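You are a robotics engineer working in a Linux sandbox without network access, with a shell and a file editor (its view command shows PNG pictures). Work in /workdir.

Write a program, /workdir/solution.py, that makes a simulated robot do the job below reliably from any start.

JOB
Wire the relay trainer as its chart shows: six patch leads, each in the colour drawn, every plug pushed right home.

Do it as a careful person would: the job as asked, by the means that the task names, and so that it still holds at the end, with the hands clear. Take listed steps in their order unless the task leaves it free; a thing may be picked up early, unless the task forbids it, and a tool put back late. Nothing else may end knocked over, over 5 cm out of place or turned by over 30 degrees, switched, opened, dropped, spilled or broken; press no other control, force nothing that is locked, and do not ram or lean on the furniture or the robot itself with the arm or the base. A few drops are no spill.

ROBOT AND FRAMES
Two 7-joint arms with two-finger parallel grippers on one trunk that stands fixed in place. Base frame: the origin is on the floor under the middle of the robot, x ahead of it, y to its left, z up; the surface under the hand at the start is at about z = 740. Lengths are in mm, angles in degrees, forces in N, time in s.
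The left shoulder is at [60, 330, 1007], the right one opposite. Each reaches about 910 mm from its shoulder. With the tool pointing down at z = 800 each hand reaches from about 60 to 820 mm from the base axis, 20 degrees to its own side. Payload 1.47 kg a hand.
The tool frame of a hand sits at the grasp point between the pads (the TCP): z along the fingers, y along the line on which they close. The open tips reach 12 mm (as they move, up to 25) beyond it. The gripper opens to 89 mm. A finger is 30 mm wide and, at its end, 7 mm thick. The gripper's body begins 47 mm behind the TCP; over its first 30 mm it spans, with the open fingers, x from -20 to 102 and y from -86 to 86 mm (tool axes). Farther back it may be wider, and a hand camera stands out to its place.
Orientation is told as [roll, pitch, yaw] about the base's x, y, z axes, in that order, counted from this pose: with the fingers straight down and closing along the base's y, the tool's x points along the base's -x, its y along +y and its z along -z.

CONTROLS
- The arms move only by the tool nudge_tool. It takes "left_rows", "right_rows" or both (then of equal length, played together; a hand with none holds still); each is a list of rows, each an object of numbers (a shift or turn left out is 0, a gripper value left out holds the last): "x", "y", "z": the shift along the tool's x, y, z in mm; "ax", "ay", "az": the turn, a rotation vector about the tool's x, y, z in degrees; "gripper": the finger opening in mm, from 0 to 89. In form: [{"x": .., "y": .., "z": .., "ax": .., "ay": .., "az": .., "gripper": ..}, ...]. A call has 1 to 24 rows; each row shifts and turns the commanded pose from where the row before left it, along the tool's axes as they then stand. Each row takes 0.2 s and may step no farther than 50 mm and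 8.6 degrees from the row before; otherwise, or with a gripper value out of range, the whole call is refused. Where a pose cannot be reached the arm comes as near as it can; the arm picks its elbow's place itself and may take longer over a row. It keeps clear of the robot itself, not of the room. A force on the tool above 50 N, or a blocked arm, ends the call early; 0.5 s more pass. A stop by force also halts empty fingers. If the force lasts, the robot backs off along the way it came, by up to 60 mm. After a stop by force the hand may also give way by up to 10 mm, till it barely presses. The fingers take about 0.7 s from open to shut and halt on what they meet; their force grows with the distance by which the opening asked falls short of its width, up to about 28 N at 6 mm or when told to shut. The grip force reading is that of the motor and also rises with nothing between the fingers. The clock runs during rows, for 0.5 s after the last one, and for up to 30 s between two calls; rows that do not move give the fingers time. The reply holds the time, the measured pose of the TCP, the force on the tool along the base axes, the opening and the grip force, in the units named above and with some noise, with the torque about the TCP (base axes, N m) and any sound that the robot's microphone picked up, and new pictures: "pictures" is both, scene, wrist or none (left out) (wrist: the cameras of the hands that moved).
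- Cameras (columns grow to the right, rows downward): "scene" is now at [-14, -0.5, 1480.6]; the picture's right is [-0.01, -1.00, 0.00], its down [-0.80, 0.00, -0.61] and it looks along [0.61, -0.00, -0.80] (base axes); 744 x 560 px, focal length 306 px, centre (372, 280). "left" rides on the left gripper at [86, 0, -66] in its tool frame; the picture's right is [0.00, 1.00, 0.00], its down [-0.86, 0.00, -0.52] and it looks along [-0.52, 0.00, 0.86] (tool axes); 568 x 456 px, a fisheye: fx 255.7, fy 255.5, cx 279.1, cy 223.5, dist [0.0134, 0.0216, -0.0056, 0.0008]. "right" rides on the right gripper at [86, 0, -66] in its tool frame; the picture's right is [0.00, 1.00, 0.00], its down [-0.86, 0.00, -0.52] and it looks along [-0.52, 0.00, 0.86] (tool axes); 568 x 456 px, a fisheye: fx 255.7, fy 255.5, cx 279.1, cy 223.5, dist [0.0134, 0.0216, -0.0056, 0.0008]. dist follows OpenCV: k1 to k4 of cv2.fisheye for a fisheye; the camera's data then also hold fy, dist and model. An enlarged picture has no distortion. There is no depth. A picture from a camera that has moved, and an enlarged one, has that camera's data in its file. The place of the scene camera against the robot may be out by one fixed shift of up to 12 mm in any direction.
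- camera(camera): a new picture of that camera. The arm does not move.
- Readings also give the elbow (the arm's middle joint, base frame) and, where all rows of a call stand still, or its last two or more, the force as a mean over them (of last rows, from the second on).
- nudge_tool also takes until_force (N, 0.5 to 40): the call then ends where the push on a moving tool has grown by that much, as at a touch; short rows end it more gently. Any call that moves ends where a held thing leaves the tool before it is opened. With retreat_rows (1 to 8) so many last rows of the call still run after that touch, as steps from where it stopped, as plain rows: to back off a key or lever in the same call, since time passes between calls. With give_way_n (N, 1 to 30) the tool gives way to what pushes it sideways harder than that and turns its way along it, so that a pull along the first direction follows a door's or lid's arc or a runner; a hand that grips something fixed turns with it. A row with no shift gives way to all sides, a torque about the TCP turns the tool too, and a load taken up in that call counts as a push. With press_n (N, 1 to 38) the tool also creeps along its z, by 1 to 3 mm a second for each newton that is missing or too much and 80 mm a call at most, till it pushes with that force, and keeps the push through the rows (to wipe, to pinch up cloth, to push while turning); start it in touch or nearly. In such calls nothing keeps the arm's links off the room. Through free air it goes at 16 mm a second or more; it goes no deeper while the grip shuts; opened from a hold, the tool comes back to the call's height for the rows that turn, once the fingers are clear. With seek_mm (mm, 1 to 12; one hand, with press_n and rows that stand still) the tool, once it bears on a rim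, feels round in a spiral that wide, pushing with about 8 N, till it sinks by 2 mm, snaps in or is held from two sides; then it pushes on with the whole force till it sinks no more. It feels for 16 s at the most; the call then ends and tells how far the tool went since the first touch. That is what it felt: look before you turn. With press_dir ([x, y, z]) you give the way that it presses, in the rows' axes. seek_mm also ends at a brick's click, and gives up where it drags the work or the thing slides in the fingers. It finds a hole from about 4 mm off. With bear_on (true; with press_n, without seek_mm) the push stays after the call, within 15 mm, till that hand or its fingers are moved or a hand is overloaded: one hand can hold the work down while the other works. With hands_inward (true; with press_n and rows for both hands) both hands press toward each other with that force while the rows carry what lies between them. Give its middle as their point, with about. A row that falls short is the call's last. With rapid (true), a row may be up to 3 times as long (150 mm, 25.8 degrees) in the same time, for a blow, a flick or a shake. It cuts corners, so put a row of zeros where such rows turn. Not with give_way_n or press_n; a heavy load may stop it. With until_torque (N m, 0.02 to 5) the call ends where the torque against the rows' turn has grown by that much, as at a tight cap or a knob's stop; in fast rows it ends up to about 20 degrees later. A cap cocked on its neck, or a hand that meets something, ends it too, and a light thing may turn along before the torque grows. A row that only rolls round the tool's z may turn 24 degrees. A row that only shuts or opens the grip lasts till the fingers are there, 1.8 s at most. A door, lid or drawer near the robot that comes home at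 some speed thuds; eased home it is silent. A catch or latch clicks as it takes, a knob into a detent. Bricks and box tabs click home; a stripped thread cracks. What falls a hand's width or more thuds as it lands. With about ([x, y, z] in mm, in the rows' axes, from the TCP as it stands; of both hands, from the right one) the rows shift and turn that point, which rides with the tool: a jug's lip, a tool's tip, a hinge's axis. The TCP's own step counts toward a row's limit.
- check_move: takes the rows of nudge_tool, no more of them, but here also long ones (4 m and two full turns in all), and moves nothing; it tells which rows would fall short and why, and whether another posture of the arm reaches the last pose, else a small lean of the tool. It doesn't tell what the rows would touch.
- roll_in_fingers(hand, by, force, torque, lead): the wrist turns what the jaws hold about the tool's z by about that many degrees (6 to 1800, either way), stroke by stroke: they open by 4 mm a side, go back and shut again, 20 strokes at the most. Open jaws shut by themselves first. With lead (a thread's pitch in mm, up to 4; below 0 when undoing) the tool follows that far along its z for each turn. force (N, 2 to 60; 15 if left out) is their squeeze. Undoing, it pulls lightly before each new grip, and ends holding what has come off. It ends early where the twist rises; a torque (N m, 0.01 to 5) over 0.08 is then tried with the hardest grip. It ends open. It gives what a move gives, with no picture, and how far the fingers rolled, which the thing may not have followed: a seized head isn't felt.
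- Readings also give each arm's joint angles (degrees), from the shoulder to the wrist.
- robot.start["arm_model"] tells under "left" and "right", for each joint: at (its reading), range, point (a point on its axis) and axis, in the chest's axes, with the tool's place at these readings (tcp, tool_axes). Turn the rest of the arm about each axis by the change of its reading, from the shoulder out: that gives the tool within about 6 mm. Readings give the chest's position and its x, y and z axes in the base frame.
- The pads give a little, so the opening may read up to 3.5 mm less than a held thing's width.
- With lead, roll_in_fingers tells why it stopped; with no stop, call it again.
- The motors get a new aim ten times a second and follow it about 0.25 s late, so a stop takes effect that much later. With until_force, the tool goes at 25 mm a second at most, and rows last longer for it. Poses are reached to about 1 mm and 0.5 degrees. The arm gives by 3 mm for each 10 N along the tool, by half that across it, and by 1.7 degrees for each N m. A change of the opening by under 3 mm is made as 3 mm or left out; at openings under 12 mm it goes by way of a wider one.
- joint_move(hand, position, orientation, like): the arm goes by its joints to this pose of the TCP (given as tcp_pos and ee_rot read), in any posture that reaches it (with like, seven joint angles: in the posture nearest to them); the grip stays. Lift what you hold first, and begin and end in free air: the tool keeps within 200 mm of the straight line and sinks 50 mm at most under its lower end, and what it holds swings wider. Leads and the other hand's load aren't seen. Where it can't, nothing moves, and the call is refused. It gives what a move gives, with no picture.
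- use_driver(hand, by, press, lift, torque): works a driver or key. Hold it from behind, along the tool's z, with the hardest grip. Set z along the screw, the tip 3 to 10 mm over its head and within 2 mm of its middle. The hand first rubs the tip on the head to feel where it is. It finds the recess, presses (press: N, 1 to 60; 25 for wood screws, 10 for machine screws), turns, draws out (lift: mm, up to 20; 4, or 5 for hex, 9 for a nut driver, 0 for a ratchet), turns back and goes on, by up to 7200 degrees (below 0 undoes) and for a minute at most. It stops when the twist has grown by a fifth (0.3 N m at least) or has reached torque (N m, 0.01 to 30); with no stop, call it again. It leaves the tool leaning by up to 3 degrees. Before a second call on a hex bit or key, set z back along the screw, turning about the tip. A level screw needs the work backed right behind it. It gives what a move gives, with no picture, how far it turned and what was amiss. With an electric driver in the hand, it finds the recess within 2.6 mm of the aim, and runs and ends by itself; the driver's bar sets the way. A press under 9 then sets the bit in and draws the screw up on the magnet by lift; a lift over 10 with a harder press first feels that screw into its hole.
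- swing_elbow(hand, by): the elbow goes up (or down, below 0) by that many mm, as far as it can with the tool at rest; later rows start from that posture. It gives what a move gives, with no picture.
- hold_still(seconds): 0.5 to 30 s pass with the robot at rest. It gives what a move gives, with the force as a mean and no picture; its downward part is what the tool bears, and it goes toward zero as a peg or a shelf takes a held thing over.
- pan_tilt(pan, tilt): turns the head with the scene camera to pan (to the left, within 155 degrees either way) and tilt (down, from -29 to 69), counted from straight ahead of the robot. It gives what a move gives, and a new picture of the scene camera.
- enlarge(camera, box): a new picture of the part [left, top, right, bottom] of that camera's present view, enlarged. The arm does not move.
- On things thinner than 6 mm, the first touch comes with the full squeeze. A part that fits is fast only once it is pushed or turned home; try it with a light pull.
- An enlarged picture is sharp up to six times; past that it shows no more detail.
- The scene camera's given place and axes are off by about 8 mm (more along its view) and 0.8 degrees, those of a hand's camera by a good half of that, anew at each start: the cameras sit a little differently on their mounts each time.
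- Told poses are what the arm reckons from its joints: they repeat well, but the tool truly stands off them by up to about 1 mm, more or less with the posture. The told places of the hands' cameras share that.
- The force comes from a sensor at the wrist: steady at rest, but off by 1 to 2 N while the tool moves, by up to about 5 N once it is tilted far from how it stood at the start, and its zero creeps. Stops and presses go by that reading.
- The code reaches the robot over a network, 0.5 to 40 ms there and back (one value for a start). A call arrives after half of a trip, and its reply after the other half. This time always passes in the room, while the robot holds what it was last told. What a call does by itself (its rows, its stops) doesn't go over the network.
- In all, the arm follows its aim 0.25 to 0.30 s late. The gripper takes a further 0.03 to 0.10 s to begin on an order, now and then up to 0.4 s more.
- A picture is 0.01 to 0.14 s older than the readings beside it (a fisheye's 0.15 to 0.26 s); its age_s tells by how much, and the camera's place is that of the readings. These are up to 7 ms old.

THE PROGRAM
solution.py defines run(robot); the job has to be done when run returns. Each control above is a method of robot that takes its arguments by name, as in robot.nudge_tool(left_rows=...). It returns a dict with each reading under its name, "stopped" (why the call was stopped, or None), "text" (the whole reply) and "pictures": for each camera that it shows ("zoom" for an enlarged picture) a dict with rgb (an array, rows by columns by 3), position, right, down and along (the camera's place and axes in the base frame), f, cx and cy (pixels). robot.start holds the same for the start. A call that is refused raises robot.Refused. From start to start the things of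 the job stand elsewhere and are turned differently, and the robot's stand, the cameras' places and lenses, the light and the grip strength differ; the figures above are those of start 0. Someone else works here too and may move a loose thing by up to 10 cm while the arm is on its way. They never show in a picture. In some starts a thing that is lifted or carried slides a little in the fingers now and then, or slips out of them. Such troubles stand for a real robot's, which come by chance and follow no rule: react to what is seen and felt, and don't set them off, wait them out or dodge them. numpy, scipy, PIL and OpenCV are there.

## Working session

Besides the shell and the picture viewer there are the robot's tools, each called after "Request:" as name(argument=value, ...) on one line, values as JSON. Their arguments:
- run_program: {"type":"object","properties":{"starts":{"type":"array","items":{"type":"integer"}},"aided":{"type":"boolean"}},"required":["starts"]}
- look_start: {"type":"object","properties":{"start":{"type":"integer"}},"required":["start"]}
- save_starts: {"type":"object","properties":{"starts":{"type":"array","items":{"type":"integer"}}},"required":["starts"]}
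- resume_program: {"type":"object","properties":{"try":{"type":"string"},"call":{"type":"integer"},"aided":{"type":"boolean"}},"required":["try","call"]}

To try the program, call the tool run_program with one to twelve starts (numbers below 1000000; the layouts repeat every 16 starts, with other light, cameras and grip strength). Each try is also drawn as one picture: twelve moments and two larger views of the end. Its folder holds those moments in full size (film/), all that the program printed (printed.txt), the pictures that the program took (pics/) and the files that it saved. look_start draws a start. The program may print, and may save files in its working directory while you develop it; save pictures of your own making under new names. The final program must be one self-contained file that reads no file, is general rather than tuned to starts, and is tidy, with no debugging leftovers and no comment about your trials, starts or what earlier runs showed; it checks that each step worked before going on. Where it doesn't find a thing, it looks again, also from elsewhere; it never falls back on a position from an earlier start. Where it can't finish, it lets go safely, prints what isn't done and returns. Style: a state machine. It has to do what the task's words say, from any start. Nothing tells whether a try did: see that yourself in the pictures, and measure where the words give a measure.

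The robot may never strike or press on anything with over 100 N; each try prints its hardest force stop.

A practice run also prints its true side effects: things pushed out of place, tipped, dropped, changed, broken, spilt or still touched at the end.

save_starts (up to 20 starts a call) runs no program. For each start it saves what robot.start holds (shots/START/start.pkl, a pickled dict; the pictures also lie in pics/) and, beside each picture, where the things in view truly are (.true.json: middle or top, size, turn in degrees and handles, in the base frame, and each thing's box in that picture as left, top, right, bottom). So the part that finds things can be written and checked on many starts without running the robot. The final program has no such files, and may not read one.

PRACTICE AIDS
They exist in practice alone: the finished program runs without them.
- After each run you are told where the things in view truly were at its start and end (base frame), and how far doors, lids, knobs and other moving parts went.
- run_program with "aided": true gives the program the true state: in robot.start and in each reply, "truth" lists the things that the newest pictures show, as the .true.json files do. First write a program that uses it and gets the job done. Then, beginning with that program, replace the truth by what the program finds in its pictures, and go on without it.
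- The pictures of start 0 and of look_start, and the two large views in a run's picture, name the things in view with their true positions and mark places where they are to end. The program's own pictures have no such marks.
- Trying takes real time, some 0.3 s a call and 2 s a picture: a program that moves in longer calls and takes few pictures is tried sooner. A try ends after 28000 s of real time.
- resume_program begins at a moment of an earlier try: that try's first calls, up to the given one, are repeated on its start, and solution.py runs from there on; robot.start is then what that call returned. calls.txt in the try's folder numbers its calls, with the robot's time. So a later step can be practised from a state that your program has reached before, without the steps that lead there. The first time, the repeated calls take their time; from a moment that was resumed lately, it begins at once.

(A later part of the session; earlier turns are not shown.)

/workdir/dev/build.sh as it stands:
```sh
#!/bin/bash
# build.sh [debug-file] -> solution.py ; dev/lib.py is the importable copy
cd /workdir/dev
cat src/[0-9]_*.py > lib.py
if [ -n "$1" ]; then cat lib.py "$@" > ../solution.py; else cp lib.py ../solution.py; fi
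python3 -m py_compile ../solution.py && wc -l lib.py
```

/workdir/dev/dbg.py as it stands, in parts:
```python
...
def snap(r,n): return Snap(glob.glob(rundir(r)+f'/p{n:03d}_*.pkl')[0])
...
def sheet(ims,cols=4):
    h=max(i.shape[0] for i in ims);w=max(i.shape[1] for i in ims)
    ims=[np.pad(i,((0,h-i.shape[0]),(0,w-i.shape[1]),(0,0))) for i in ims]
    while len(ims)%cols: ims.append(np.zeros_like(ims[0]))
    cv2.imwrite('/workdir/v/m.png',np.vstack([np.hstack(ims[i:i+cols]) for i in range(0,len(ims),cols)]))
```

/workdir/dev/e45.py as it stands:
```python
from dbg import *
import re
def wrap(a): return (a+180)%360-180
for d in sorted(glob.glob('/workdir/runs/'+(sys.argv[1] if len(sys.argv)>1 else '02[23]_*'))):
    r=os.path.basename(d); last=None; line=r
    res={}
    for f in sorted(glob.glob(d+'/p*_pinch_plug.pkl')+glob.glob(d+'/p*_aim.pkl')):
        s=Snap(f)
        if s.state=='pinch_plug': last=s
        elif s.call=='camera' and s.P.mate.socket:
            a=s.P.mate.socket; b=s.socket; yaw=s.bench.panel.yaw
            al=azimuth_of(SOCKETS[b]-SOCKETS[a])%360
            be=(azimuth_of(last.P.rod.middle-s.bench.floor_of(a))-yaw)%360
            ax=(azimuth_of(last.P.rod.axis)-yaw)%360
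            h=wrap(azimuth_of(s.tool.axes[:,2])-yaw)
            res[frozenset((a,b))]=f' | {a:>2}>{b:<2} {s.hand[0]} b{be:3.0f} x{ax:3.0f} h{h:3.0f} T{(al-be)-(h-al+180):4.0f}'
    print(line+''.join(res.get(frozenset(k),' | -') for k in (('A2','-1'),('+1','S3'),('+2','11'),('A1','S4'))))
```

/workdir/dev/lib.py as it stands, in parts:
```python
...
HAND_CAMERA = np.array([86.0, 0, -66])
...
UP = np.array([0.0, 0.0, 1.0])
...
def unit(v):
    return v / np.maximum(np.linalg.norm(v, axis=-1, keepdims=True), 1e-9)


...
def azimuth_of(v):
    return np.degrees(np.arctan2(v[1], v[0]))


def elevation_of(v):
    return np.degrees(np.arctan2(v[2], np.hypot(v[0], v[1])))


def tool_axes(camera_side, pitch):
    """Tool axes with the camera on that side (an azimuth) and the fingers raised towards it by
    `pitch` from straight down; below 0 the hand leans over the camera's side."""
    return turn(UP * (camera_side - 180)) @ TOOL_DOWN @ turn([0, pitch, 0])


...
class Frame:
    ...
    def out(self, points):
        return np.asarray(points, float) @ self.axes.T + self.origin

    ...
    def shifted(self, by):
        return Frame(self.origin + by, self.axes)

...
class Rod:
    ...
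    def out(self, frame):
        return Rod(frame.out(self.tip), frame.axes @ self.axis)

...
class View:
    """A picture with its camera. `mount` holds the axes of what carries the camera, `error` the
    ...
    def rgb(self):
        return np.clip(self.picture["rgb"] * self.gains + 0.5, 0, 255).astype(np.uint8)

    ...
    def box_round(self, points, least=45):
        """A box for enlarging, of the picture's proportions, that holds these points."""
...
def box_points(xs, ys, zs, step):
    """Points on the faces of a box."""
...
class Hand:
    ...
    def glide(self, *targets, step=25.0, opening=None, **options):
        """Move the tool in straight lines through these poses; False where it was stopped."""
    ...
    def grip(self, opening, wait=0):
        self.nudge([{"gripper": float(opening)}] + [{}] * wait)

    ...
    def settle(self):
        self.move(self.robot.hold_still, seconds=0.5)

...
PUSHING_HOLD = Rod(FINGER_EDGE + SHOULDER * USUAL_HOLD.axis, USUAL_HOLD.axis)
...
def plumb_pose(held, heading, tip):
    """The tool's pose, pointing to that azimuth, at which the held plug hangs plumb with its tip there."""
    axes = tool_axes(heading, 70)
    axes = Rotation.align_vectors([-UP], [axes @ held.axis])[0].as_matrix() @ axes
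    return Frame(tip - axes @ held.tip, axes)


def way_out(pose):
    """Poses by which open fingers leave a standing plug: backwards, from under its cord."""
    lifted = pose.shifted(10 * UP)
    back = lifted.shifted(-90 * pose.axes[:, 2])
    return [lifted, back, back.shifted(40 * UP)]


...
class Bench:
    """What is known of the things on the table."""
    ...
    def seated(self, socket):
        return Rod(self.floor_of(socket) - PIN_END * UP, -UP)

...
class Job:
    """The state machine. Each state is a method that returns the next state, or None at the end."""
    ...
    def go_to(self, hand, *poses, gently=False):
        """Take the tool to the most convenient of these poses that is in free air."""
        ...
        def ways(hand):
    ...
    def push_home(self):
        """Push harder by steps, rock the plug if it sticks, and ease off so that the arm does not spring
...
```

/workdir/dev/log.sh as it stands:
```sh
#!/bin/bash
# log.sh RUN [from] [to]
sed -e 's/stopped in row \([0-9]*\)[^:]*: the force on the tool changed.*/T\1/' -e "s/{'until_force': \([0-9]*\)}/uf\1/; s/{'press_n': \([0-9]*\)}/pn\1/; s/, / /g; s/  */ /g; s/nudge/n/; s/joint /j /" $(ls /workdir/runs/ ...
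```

```bash
cd /workdir/dev; python3 mkres.py 024_start74 506 carry -4.5; sed -n 490,500p ../runs/024_start74/calls.txt; cat > x1.py <<'EOF'

def _shots(j, tag):
    R=j.robot
    if not hasattr(j,'_obs'):
        r=j.hands[1]; j._obs=True
        eye=np.array([620.,-260,960]); at=np.array([510.,50,850]); d=unit(at-eye)
        pose=Frame(np.zeros(3),tool_axes(azimuth_of(d),90+elevation_of(d)+17)); pose.origin=eye-pose.axes@HAND_CAMERA
        print('observer', j.go_to(r,pose))
    j.hands[0].settle()
    for cam in 'left','right':
        p=R.r.camera(camera=cam)['pictures'][cam]; cv2.imwrite(f'x_{tag}_{cam}.png',p['rgb'][...,::-1])
        if cam=='right':
            v=View(p,j.hands[1].pose.axes,np.zeros(6),np.ones(3))
            z=R.r.enlarge(camera=cam,box=v.box_round(j.hands[0].pose.out(box_points((-60,60),(-70,70),(-70,40),40))))['pictures']['zoom']; cv2.imwrite(f'x_{tag}_zoom.png',z['rgb'][...,::-1])
def _seat(self):
    hand, plug = self.hand, self.plug
    plug.socket, plug.rod = self.socket, self.bench.seated(self.socket)
    tip = self.held.out(hand.pose).tip; self.held = None
    _shots(self,'0')
    pose = plumb_pose(PUSHING_HOLD, self.heading, tip + 7 * UP)
    hand.grip(24, wait=1); hand.glide(pose, step=12); hand.glide(pose)
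    _shots(self,'1')
    hand.grip(0, wait=1); plug.home = self.push_home()
    _shots(self,'2')
    hand.grip(24, wait=2)
    _shots(self,'3')
    print(hand.glide(*way_out(hand.pose), step=15, until_force=4))
    _shots(self,'4')
    raise SystemError('end')
Job.seat_plug=_seat
EOF
./build.sh debug.py res.py x1.py
```

```text
49060 heading now 0.4610896226844309
490 884.2 s hold_still
491 884.2 s enlarge
492 887.6 s nudge_tool
493 889.9 s nudge_tool
494 891.2 s nudge_tool
495 893.0 s nudge_tool
496 895.4 s joint_move
497 896.9 s joint_move
498 898.5 s joint_move
499 899.5 s hold_still
500 899.5 s camera
2086 lib.py
```

Request:
resume_program(try="024_start74", call=495)

```text
start 74: the program ran to its end; ended at 972 s after 63 calls; force stops 1, the hardest at 75 N; side effects: none; picture: runs/025_start74/film.png
truly, at the start (base frame, mm): red patch lead middle [428.0, 263.0, 743.0]; red plug middle [413.0, 141.0, 746.0], turned 44.0 degrees; red plug middle [461.0, 144.0, 746.0], turned 39.0 degrees; red patch lead middle [652.0, -411.0, 743.0]; red plug middle [627.0, -290.0, 746.0], turned 145.0 degrees; red plug middle [675.0, -290.0, 746.0], turned 23.0 degrees; yellow patch lead middle [705.0, 318.0, 743.0]; yellow plug middle [631.0, 219.0, 746.0], turned 118.0 degrees; yellow plug middle [675.0, 199.0, 746.0], turned 74.0 degrees; yellow patch lead middle [787.0, -397.0, 743.0]; yellow plug middle [727.0, -290.0, 746.0], turned -177.0 degrees; yellow plug middle [773.0, -275.0, 746.0], turned 45.0 degrees; blue patch lead middle [804.0, 311.0, 743.0]; blue plug middle [766.0, 194.0, 746.0], turned 21.0 degrees; blue plug middle [814.0, 188.0, 746.0], turned 108.0 degrees; blue patch lead middle [472.0, -402.0, 743.0]
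truly, at the end (base frame, mm): red patch lead middle [680.0, 71.0, 831.0]; red plug middle [611.0, -6.0, 799.0], turned -156.0 degrees; red plug middle [620.0, 98.0, 799.0], turned -15.0 degrees; red patch lead middle [689.0, -42.0, 831.0]; red plug middle [603.0, -107.0, 799.0], turned 12.0 degrees; red plug middle [626.0, 49.0, 810.0], turned -12.0 degrees; yellow patch lead middle [562.0, -154.0, 803.0]; yellow plug middle [606.0, -63.0, 799.0], turned 152.0 degrees; yellow plug middle [394.0, -140.0, 750.0], turned -166.0 degrees; yellow patch lead middle [696.0, -259.0, 780.0]; yellow plug middle [594.0, -202.0, 801.0], turned 17.0 degrees; yellow plug middle [805.0, -174.0, 746.0], turned -176.0 degrees; blue patch lead middle [560.0, -13.0, 835.0]; blue plug middle [558.0, 103.0, 799.0], turned -180.0 degrees; blue plug middle [535.0, -72.0, 793.0], turned -91.0 degrees; blue patch lead middle [596.0, -77.0, 845.0]
home 12 setbacks 1 ['Traceback (most recent call last):']
```

```bash
cd /workdir/dev; W=190 ./log.sh 025_start74 | head -80; ls ../runs/025_start74
```

```text
> carry 
 #1 j l t895 [468.4 19.5 893.5] F[1.8 -0.1 -1.2] w0.0 [27 2 12 139 48 11 -39] 3 
 #2 j l t897 [427.2 19.6 919.1] F[0.8 -0.9 -0.8] w0.0 [55 3 8 142 83 -29 -43] 0 
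 #3 j l t898 [506.3 19.9 884.4] F[0.5 -0.6 -0.1] w0.0 [56 37 5 128 66 -65 -17] 0 
> lost_plug 
 #4 n l t900 [506.4 20.0 884.5] F[0.4 -0.4 0.0] w24.0 
 #5 n l t902 [506.1 20.2 924.9] F[0.2 -0.5 0.0] w24.0 uf10 
 !! setback 0 a blue plug keeps slipping away
> find_plug ('blue' '-2' 'mid[508.3 19.9 746.1] az0 el0')
 #6 j l t904 [441.5 26.6 906.8] F[0.9 -0.4 -0.2] w24.0 [41 0 -3 132 3 36 -9] 3 
> reach_plug ('blue' '-2' 'mid[416.5 12.5 746.1] az142 el-0')
 #9 j l t912 [424.7 4.6 852.4] F[0.7 0.0 0.5] w24.0 [44 26 -1 100 -3 74 -8] 0 
 Style(lean=20 roll=0 skew=-15 flip=False) depth 6.5 over 0
> pinch_plug ('blue' '-2' 'mid[414.5 15. 746.1] az145 el-0')
 #12 n l t915 [422.9 8.9 787.2] F[0.5 -0.1 0.4] w28.8 
 measure_lying_plug mid[416.7 12.3 749.1] az142 el-14 share 0.88
 #15 n l t919 [417.3 11.0 789.7] F[0.6 -0.3 0.2] w28.8 
 #16 n l t921 [421.0 9.1 770.4] F[0.7 0.0 0.4] w28.8 uf3 
 #17 n l t923 [421.1 9.0 770.5] F[0.9 0.0 0.6] w12.9 
 #18 n l t924 [420.7 9.3 840.2] F[0.7 -0.3 0.0] w12.9 
> carry 
 #19 j l t926 [461.9 16.7 857.2] F[0.8 -0.4 -0.3] w12.9 [-10 10 47 147 4 -8 -2] 1 
 #20 j l t928 [423.4 19.9 895.0] F[1.6 -0.3 -1.1] w12.9 [34 4 20 158 34 -35 2] 1 
 #21 j l t930 [504.4 23.6 872.8] F[0.9 -0.2 -0.5] w12.9 [53 37 5 134 56 -67 -10] 0 
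> aim 
 measure_held_plug mid[-0.5 -0.1 21.6] az-180 el21 share 0.81
 held [-28.1 -0.2 32. ] [-0.936 -0.003 0.351] now mid[524.4 21.9 864.8] az13 el-89 target [556. 57.8 785.1]
> start_plug 
 #26 n l t937 [520.2 61.2 830.5] F[0.9 -0.3 -0.3] w12.9 d-8.1 
 #27 n l t938 [520.1 61.0 824.8] F[1.0 -0.4 0.2] w12.9 d-2.1 uf3 T6
 #28 n l t940 [535.1 59.5 828.6] F[0.7 -0.1 -0.2] w12.9 d-3.3 
 #29 n l t942 [534.8 60.1 819.7] F[1.3 -0.3 -0.1] w12.9 d5.4 uf3 T6
 #30 n l t944 [534.6 60.4 813.1] F[-1.8 1.2 7.7] w12.9 d12.0 pn9 
observer False
 #32 n l t946 [534.6 60.4 813.1] F[0.8 -0.2 0.0] w23.7 
 #33 n l t948 [545.3 59.3 842.7] F[1.0 -0.2 0.0] w24.0 
 #34 n l t948 [546.6 60.1 848.2] F[0.9 -0.2 -0.2] w24.0 
 #36 n l t951 [546.5 60.1 847.8] F[0.9 -0.3 -0.3] w5.7 
 #37 n l t953 [547.6 59.3 846.3] F[0.3 -0.4 11.0] w5.7 pn12 
 #38 n l t954 [546.9 59.2 841.3] F[-1.7 1.0 22.2] w5.7 pn22 ['heard: snap'] 
 #39 n l t956 [546.5 59.3 836.1] F[-1.9 1.1 29.8] w6.0 pn30 
 #40 n l t958 [545.3 59.4 835.1] F[0.5 0.0 37.1] w6.0 pn38 
 #41 n l t960 [545.3 59.4 835.1] F[1.2 -1.6 15.8] w6.0 pn16 
 #42 n l t961 [545.3 59.3 835.2] F[0.5 -0.2 2.4] w6.0 pn2 
 #44 n l t964 [545.5 59.2 834.4] F[1.0 0.0 0.0] w24.0 
 #46 n l t971 [458.3 67.0 908.2] F[1.0 0.0 -0.4] w24.0 uf4 
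True
Traceback (most recent call last):
 File "solution.py" line 2165 in run
 try: R.job.run()
 ~~~~~~~~~^^
 File "solution.py" line 1449 in run
 state = state()
 File "solution.py" line 2230 in _seat
 raise SystemError('end')
SystemError: end

END calls 47 sim 972.2 real 180
calls.txt
film
film.png
log.txt
p008_find_plug.pkl
p011_reach_plug.pkl
p014_pinch_plug.pkl
p023_aim.pkl
p025_aim.pkl
pics
printed.txt
solution.py
x_0_left.png
x_0_right.png
x_0_zoom.png
x_1_left.png
x_1_right.png
x_1_zoom.png
x_2_left.png
x_2_right.png
x_2_zoom.png
x_3_left.png
x_3_right.png
x_3_zoom.png
x_4_left.png
x_4_right.png
x_4_zoom.png
```

```bash
cd /workdir/dev; python3 - <<'EOF'
from dbg import *
ims=[cv2.imread(f'/workdir/runs/025_start74/x_{k}_left.png') for k in range(5)]
ims.append(snap('024_start74',506).view.rgb[...,::-1]); ims.append(snap('024_start72',518).view.rgb[...,::-1])
ims.append(cv2.resize(snap('024_start72',541).view.rgb[...,::-1],(568,456)) if glob.glob('/workdir/runs/024_start72/p541_*') else ims[0]*0)
sheet([cv2.resize(np.ascontiguousarray(i),None,fx=.85,fy=.85) for i in ims],4)
EOF
ls ../runs/024_start72/*inspect*|head -3
```

```text
../runs/024_start72/p540_inspect.pkl
../runs/024_start72/p541_inspect.pkl
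../runs/024_start72/p542_inspect.pkl
```

View /workdir/v/m.png

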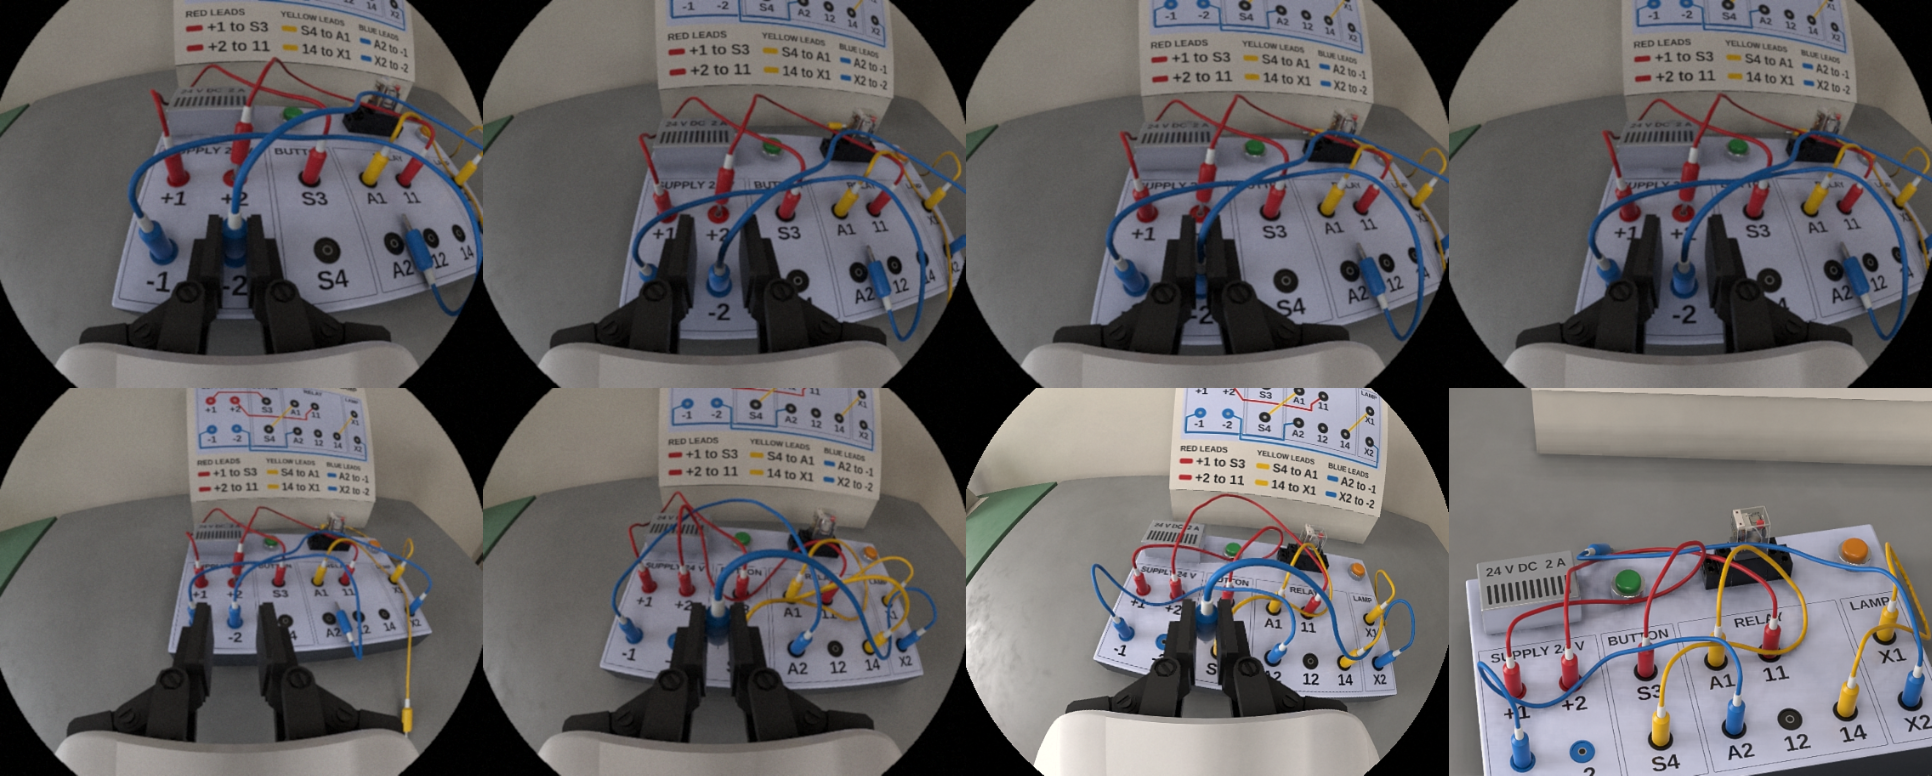

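```bash
cd /workdir/dev; cat > e47.py <<'EOF'
import glob,re,os,numpy as np,sys,collections
rows=[]
for d in sorted(glob.glob('/workdir/runs/02[0234]_*')):
    L=open(d+'/log.txt').read().split('\n'); i=0; done=[]
    for i,l in enumerate(L):
        if l.startswith('> seat_plug'):
            k=next((k for k in range(i,len(L)) if L[k].startswith('   home')),None)
            if k is None: continue
            B=[x for x in L[i+1:k] if ' nudge ' in x]
            F=[np.array(eval(re.search(r'F(\[.*?\])',x).group(1))) for x in B]
            sock=L[k].split()[1]; hand=B[0].split()[2]
            pair={'-2':'X2','X2':'-2','-1':'A2','A2':'-1','+1':'S3','S3':'+1','+2':'11','11':'+2','A1':'S4','S4':'A1','14':'X1','X1':'14'}[sock]
            rows.append((os.path.basename(d),sock,hand,pair in done,F[1],F[2],F[-1],F[0])); done.append(sock)
print(len(rows))
print(collections.Counter((r[1],r[2]) for r in rows if r[3]))
for r in rows:
    if max(np.abs(r[4]-r[7]).max(),np.abs(r[5]-r[7]).max())>1.5 or np.abs(r[6]-r[7]).max()>2: print(*r)
print([r[0] for r in rows if r[1]=='-2' and r[2]=='l' and r[3]])
EOF
python3 e47.py
```

```text
584
Counter({('14', 'r'): 47, ('+2', 'r'): 38, ('-2', 'r'): 38, ('S4', 'r'): 31, ('S3', 'l'): 28, ('A2', 'l'): 26, ('S4', 'l'): 18, ('A2', 'r'): 18, ('+1', 'l'): 18, ('X2', 'r'): 8, ('11', 'r'): 7, ('-1', 'l'): 4, ('S3', 'r'): 4, ('+2', 'l'): 4, ('-2', 'l'): 3, ('A1', 'r'): 2, ('+1', 'r'): 2, ('11', 'l'): 1})
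020_start12 A2 l True [ 0.  -2.4 -0.9] [-0.6 -2.4 -2.4] [ 0.2 -2.9 -0.4] [ 0.  -2.5 -0.7]
020_start12 -2 r True [0.6 0.5 0. ] [-0.3  1.6 -2.6] [1.4 0.8 0. ] [0.8 0.3 0.6]
020_start13 -2 r True [-0.2  0.   1.5] [-0.2  0.6  0. ] [0.1 0.1 1.7] [ 0.  -0.1  1.8]
020_start15 -2 r True [ 0.1 -0.4 -2.7] [-0.5  0.4 -3. ] [0.4 0.  0. ] [ 0.4 -0.1 -0.1]
020_start16 -2 r True [0.3 0.  0.3] [-0.1  1.  -1.9] [0.  0.1 0.4] [ 0.  -0.1  0.2]
020_start17 S3 l True [0.7 0.  0.4] [ 0.7  0.1 -1.2] [1.  0.  0.7] [0.8 0.  0.7]
020_start17 A2 l True [1.2 0.8 0. ] [ 1.2  0.3 -1.5] [1.6 0.4 0. ] [1.4 0.4 0.2]
020_start17 -2 r True [-1.   0.3 -1.1] [-1.7  1.  -3.2] [-0.6  0.1  0.1] [-0.5  0.1  0.3]
020_start17 A1 r True [-3.8 -0.7  1.2] [-3.7 -0.7  1.2] [-0.5  0.   0.4] [-3.9 -0.4  0.8]
020_start18 -2 r True [-1.3 -0.5 -0.6] [-1.3 -0.5 -2.6] [-1.1 -1.   0.4] [-1.1 -1.   0.6]
020_start19 -2 r True [-0.1  3.3 -1.2] [-0.7  3.3 -3. ] [ 0.1  2.7 -0.6] [ 0.1  3.2 -0.3]
020_start24 A2 l True [ 1.5 -1.5  0.9] [ 1.  -2.1 -0.5] [ 1.5 -1.8  0.6] [ 1.5 -1.7  1.1]
020_start24 -2 r True [-0.8 -0.3 -1. ] [-0.9  0.6 -2.9] [-0.3 -0.5  0.3] [-0.3 -0.7  0.6]
020_start26 -2 r True [-1.3  0.6 -2.9] [-1.3  0.8 -3.6] [-0.3 -0.2  0. ] [-0.6 -0.3  0. ]
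020_start26 A2 l True [-0.2  0.8 -0.8] [-0.3  0.6 -2.1] [-0.5  0.8 -0.7] [-0.8  0.8 -0.3]
020_start27 X2 r True [-0.7 -0.6  0. ] [-0.9 -0.9 -1.5] [-0.5 -0.7  0. ] [-0.4 -0.5  0.1]
022_start33 +2 r True [ 0.2  0.3 -0.8] [-0.1  0.6 -1.7] [ 0.4  0.  -0.8] [0.1 0.3 0. ]
022_start33 -2 r True [ 0.6  0.  -0.4] [-0.2  1.  -3.8] [ 0.4  0.4 -0.3] [0.4 0.6 0. ]
022_start34 -2 r True [-1.3 -0.1 -0.4] [-1.4  0.6 -2.7] [-0.7 -0.2  0.9] [-0.7 -0.4  1.1]
022_start35 A2 l True [ 0.8 -0.4  0.9] [ 0.  -0.4 -1.2] [ 0.9 -0.2  0.3] [ 1.1 -0.6  1.1]
022_start35 -2 r True [1.4 0.8 0.5] [ 0.3  2.  -3. ] [1.4 1.  0.5] [1.  0.9 0.8]
022_start37 A2 l True [-0.8  0.4 -0.1] [-1.8 -0.3 -2.8] [-0.9  0.3  0.6] [-0.9  0.6  0.3]
022_start37 +1 r True [-3.  -0.5  3. ] [-2.8 -0.3  3. ] [ 0.2 -0.1 -0.2] [-2.9 -0.4  0.9]
022_start38 X2 r True [-0.9 -0.2 -1. ] [-0.7 -0.2 -1.6] [-1.   0.2  1. ] [-0.6  0.   1.2]
022_start40 -2 r True [-0.7 -0.3 -0.3] [-1.4  0.7 -3. ] [-0.4  0.4 -0.5] [-0.4  0.2 -0.3]
022_start41 -2 r True [ 1.8  1.9 -2.5] [ 1.6  2.4 -4.9] [ 2.2  2.5 -2.7] [ 2.3  2.5 -2.4]
022_start43 X2 r True [ 3.  -0.8 -1.8] [ 3.1 -0.9 -1.8] [ 3.6 -0.5  0.5] [ 3.7 -0.4  0.4]
022_start45 -2 r True [ 0.1 -0.4 -1.3] [-0.1 -0.2 -2.8] [ 0.  -0.3 -0.6] [ 0.2 -0.8 -1.2]
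022_start46 11 l True [-0.8 -1.3  1.1] [-1.2 -1.  -0.5] [-0.6 -1.1  1. ] [-0.5 -0.5  1.5]
022_start57 A1 l False [-0.2 -0.3 -0.4] [-0.4  0.  -0.1] [-0.2 -0.3 -0.4] [-1.5 -0.5  6.1]
023_start39 X2 r False [-0.5  0.1 -1.1] [-0.4  0.3 -0.8] [ 0.5 -0.2  0.4] [ 0.1 -0.1  0.7]
023_start39 -2 r True [-0.1 -0.2 -0.1] [-0.2 -0.1 -1.6] [ 0.3 -0.7  0.8] [ 0.  -0.5  1. ]
023_start42 S4 l True [ 0.5  0.5 -1.4] [ 0.5  1.2 -2.7] [ 1.2  0.8 -1.6] [ 1.2  0.4 -1.2]
023_start42 -1 l False [ 1.   0.8 -2.2] [ 1.   0.5 -3.4] [ 0.9  1.5 -1.6] [ 1.3  1.2 -1.3]
023_start42 -2 r True [-0.9  0.9 -0.1] [-1.1  1.2 -1.3] [-0.7  0.7  0.7] [-0.5  0.6  0.6]
023_start44 -2 r True [-0.3  0.4 -0.1] [-1.2  1.6 -3.2] [-0.8  0.5 -0.2] [-0.4  0.6  0. ]
023_start47 -2 r True [ 0.6 -0.4 -1.1] [ 0.3  0.6 -3.5] [ 1.1 -0.6  0.4] [ 0.9 -0.7  0.2]
023_start48 11 r False [ 1.9 -0.2  0.8] [1.9 0.2 0.8] [2.3 0.2 1.4] [ 1.7  0.5 11. ]
023_start48 A1 l False [ 1.1  0.8 -1.4] [ 0.8  0.6 -2.2] [ 1.1  0.4 -0.4] [ 1.2  0.4 -0.3]
023_start48 S4 r True [2.6 1.1 1.2] [2.4 1.5 0.1] [2.9 1.2 1.6] [2.5 1.2 1.7]
023_start48 -2 r True [2.9 0.9 0.9] [ 2.2  2.5 -1.9] [2.9 1.2 1.2] [2.7 1.1 1.1]
023_start49 A2 l True [-0.6  0.2 -0.3] [-0.7 -0.3 -2.8] [-0.6  0.2 -0.3] [-0.8  0.2 -0.1]
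023_start49 -2 r True [-0.5 -0.7 -0.7] [-1.3  0.  -2.9] [-0.6 -0.6 -0.9] [-0.7 -0.3 -0.6]
023_start50 S4 r True [ 1.1  0.1 -0.3] [ 0.8  0.3 -2. ] [ 1.6 -0.3 -0.6] [ 1.4  0.1 -0.2]
023_start52 11 r True [ 0.6 -0.3 -0.3] [-0.1 -1.5 -2.2] [ 0.3 -0.3  0.3] [ 0.3 -0.1  0.1]
023_start52 A1 l False [ 1.7 -0.5 -1.4] [ 1.6 -1.  -2.3] [ 2.  -0.5 -1.3] [ 1.9 -0.8 -0.3]
023_start54 -1 l False [ 0.4 -0.2 -0.3] [ 0.2 -0.4 -1.8] [ 0.3  0.1 -0.1] [0.4 0.  0. ]
023_start54 X2 r True [-0.1  0.2 -0.1] [ 0.1 -0.6 -2.3] [-0.1  0.3 -0.2] [0.3 0.2 0.6]
023_start55 -2 r True [-0.7  2.4 -3.4] [-1.3  3.7 -7.3] [-0.4  2.6 -3.5] [-0.6  2.7 -3.2]
023_start56 -2 r True [-1.2  0.6  0.2] [-1.1  1.8 -3. ] [-0.8  0.6  0.3] [-0.8  0.6  0.6]
023_start59 A2 r True [-0.6 -0.2 -0.9] [-1.  -0.1 -2.9] [-0.4 -0.1 -0.8] [-0.5 -0.1 -0.5]
023_start59 X2 r True [-1.2 -1.  -2.9] [-1.1 -1.  -3.2] [-0.5  0.1 -1. ] [-0.7 -0.2 -0.8]
024_start65 S4 r True [ 1.   0.8 -2.1] [ 0.3  1.3 -2.2] [ 0.8  0.6 -0.8] [ 0.7  0.6 -0.4]
024_start71 -2 r True [ 2.4  1.1 -1.7] [ 2.1  1.3 -2. ] [ 3.2  0.6 -0.1] [ 2.9  0.9 -0.1]
024_start72 -2 l True [-0.2 -0.5 -0.4] [-0.4  0.2 -1.9] [ 0.2 -1.  -0.3] [ 0.1 -0.6  0.3]
024_start73 -2 r True [-1.4 -1.6 -3.9] [-1.1 -1.9 -4.5] [-0.9 -2.8 -2.5] [-0.7 -2.3 -1.9]
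024_start74 A1 l False [ 0.9  0.4 -1. ] [ 1.1  0.2 -1.3] [ 0.7  0.7 -1.3] [2.1 0.9 1.4]
024_start74 -2 l True [ 0.4 -0.3  0. ] [ 0.2  0.3 -2.1] [  3.2  -4.4 -21. ] [ 0.4 -0.4  0.2]
['023_start50', '024_start72', '024_start74']
```

```bash
cd /workdir/dev; cat lim.py; sed -i "s/for k in (('A2','-1'),('+1','S3'),('+2','11'),('A1','S4'))/for k in ((('A2','-1'),('+1','S3'),('+2','11'),('A1','S4')) if len(sys.argv)<3 else (('X2','-2'),('X1','14')))/" e45.py; python3 e45.py '02[34]_*' x
```

```text
_ch = Job.choose
def _choose(self):
    if len(self.bench.filled()) >= LIMIT: self.plug = None; return self.inspect
    return _ch(self)
Job.choose = _choose
LIMIT = 4
023_start39 | X2>-2 r b236 x212 h 15 T-251 | X1>14 r b145 x144 h -0 T -45
023_start42 | X2>-2 r b239 x230 h 20 T-259 | X1>14 r b145 x149 h  0 T -45
023_start44 | X2>-2 r b240 x231 h 15 T-255 | X1>14 r b142 x148 h -0 T -42
023_start47 | X2>-2 r b240 x229 h 10 T-250 | X1>14 r b224 x212 h -0 T-124
023_start48 | X2>-2 r b240 x231 h 15 T-255 | X1>14 r b145 x156 h -0 T -45
023_start49 | X2>-2 r b234 x219 h 15 T-248 | X1>14 r b209 x206 h  0 T-109
023_start50 | X2>-2 l b144 x 91 h 10 T-154 | X1>14 r b146 x157 h  0 T -46
023_start52 | X2>-2 r b132 x146 h 15 T-147 | X1>14 r b144 x153 h -0 T -43
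023_start54 | -2>X2 r b264 x247 h -5 T 101 | X1>14 r b146 x141 h  0 T -46
023_start55 | X2>-2 r b238 x232 h 20 T-258 | X1>14 r b148 x146 h  0 T -48
023_start56 | X2>-2 r b240 x232 h 10 T-250 | X1>14 r b225 x211 h -0 T-125
023_start59 | -2>X2 r b147 x178 h  0 T 213 | X1>14 r b147 x153 h -5 T -42
024_start64 | X2>-2 r b132 x142 h 15 T-147 | X1>14 r b144 x141 h  0 T -44
024_start65 | -2>X2 r b240 x228 h-15 T 135 | X1>14 r b207 x204 h -0 T-107
024_start66 | X2>-2 r b124 x138 h 20 T-144 | X1>14 r b145 x156 h  0 T -46
024_start67 | X2>-2 r b121 x172 h 25 T-145 | X1>14 r b144 x154 h  0 T -45
024_start68 | X2>-2 r b139 x161 h 20 T-159 | X1>14 r b145 x144 h -0 T -45
024_start69 | X2>-2 r b133 x145 h 20 T-153 | X1>14 r b144 x146 h  0 T -44
024_start70 | X2>-2 r b129 x164 h 25 T-154 | X1>14 r b146 x143 h -0 T -46
024_start71 | X2>-2 r b121 x134 h 20 T-141 | X1>14 r b145 x143 h  0 T -45
024_start72 | X2>-2 l b122 x138 h 10 T-132 | X1>14 r b224 x213 h  0 T-125
024_start73 | X2>-2 r b129 x146 h 20 T-150 | X1>14 r b143 x157 h  0 T -43
024_start74 | X2>-2 l b121 x129 h  5 T-126 | X1>14 r b144 x147 h -0 T -44
024_start75 | X2>-2 r b132 x148 h 25 T-158 | X1>14 r b146 x156 h -5 T -41
```

```bash
cd /workdir/dev; cat > x2.py <<'EOF'

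_ot=Job.open_tasks
def _tasks(j):
    want={'X2','-2'}|({'14','X1'} if int(j.bench.panel.origin[0]*10)%2 else set())
    return [t for t in _ot(j) if set(t[2])<=want]
Job.open_tasks=_tasks
_ho=Job.hover_over
def _hover(j,ways):
    if j.plug.colour=='blue' and j.plug.mate.socket:
        return _ho(j,lambda h: ways(h) if h.side=='left' else []) or _ho(j,ways)
    return _ho(j,ways)
Job.hover_over=_hover
_la=Bench.landings
Bench.landings=lambda b,h,p,s,hd,last:[(c+(50 if s=='-2' else 0)+(abs(azimuth_of(r.axis)%360-b.panel.yaw-120)/5 if s=='X2' else 0),r) for c,r in _la(b,h,p,s,hd,last)]
def _shots(j, tag):
    R=j.robot; r=j.hands[1]
    if not hasattr(j,'_obs'):
        j._obs=True; at=j.hand.pose.origin; poses=[]
        for eye in ([-30,-300,130],[-80,-320,150],[30,-320,170],[-30,-380,200]):
            eye=at+eye; d=unit(at-eye)
            for tilt in 17,5,30:
                pose=Frame(np.zeros(3),tool_axes(azimuth_of(d),90+elevation_of(d)+tilt)); pose.origin=eye-pose.axes@HAND_CAMERA; poses.append(pose)
        print('observer', j.go_to(r,*poses))
    j.hands[0].settle()
    for cam in 'left','right':
        p=R.r.camera(camera=cam)['pictures'][cam]
        if cam=='left': cv2.imwrite(f'x_{tag}_{cam}.png',p['rgb'][...,::-1])
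        else:
            v=View(p,r.pose.axes,np.zeros(6),np.ones(3))
            z=R.r.enlarge(camera=cam,box=v.box_round(j.hands[0].pose.out(box_points((-60,60),(-70,70),(-70,40),40))))['pictures']['zoom']; cv2.imwrite(f'x_{tag}_zoom.png',z['rgb'][...,::-1])
_sp=Job.seat_plug
def _seat(self):
    if self.socket!='-2' or self.hand.side!='left': return _sp(self)
    hand, plug = self.hand, self.plug
    print('> X seat')
    plug.socket, plug.rod = self.socket, self.bench.seated(self.socket)
    tip = self.held.out(hand.pose).tip; self.held = None
    pose = plumb_pose(PUSHING_HOLD, self.heading, tip + 7 * UP)
    hand.grip(24, wait=1); hand.glide(pose, step=12); hand.glide(pose)
    hand.grip(0, wait=1); plug.home = self.push_home()
    _shots(self,'0')
    hand.grip(24, wait=2)
    _shots(self,'1')
    start=hand.pose
    ok=hand.glide(*way_out(start), step=15, until_force=6)
    print('OUT',ok)
    _shots(self,'2')
    if not ok:
        for k,(op,dz,dy) in enumerate([(24,0,0),(40,0,0),(14,0,0),(24,0,-6),(60,10,0)]):
            hand.glide(start.shifted(10*UP),step=15,until_force=8); hand.grip(op,wait=2)
            _shots(self,f'r{k}a')
            ok=hand.glide(start.shifted(dz*UP+dy*start.axes[:,1]),*way_out(start)[1:], step=15, until_force=6)
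            print('RETRY',op,dz,dy,ok)
            _shots(self,f'r{k}b')
            if ok: break
    raise SystemError('end')
Job.seat_plug=_seat
EOF
./build.sh debug.py x2.py
```

```text
2086 lib.py
```

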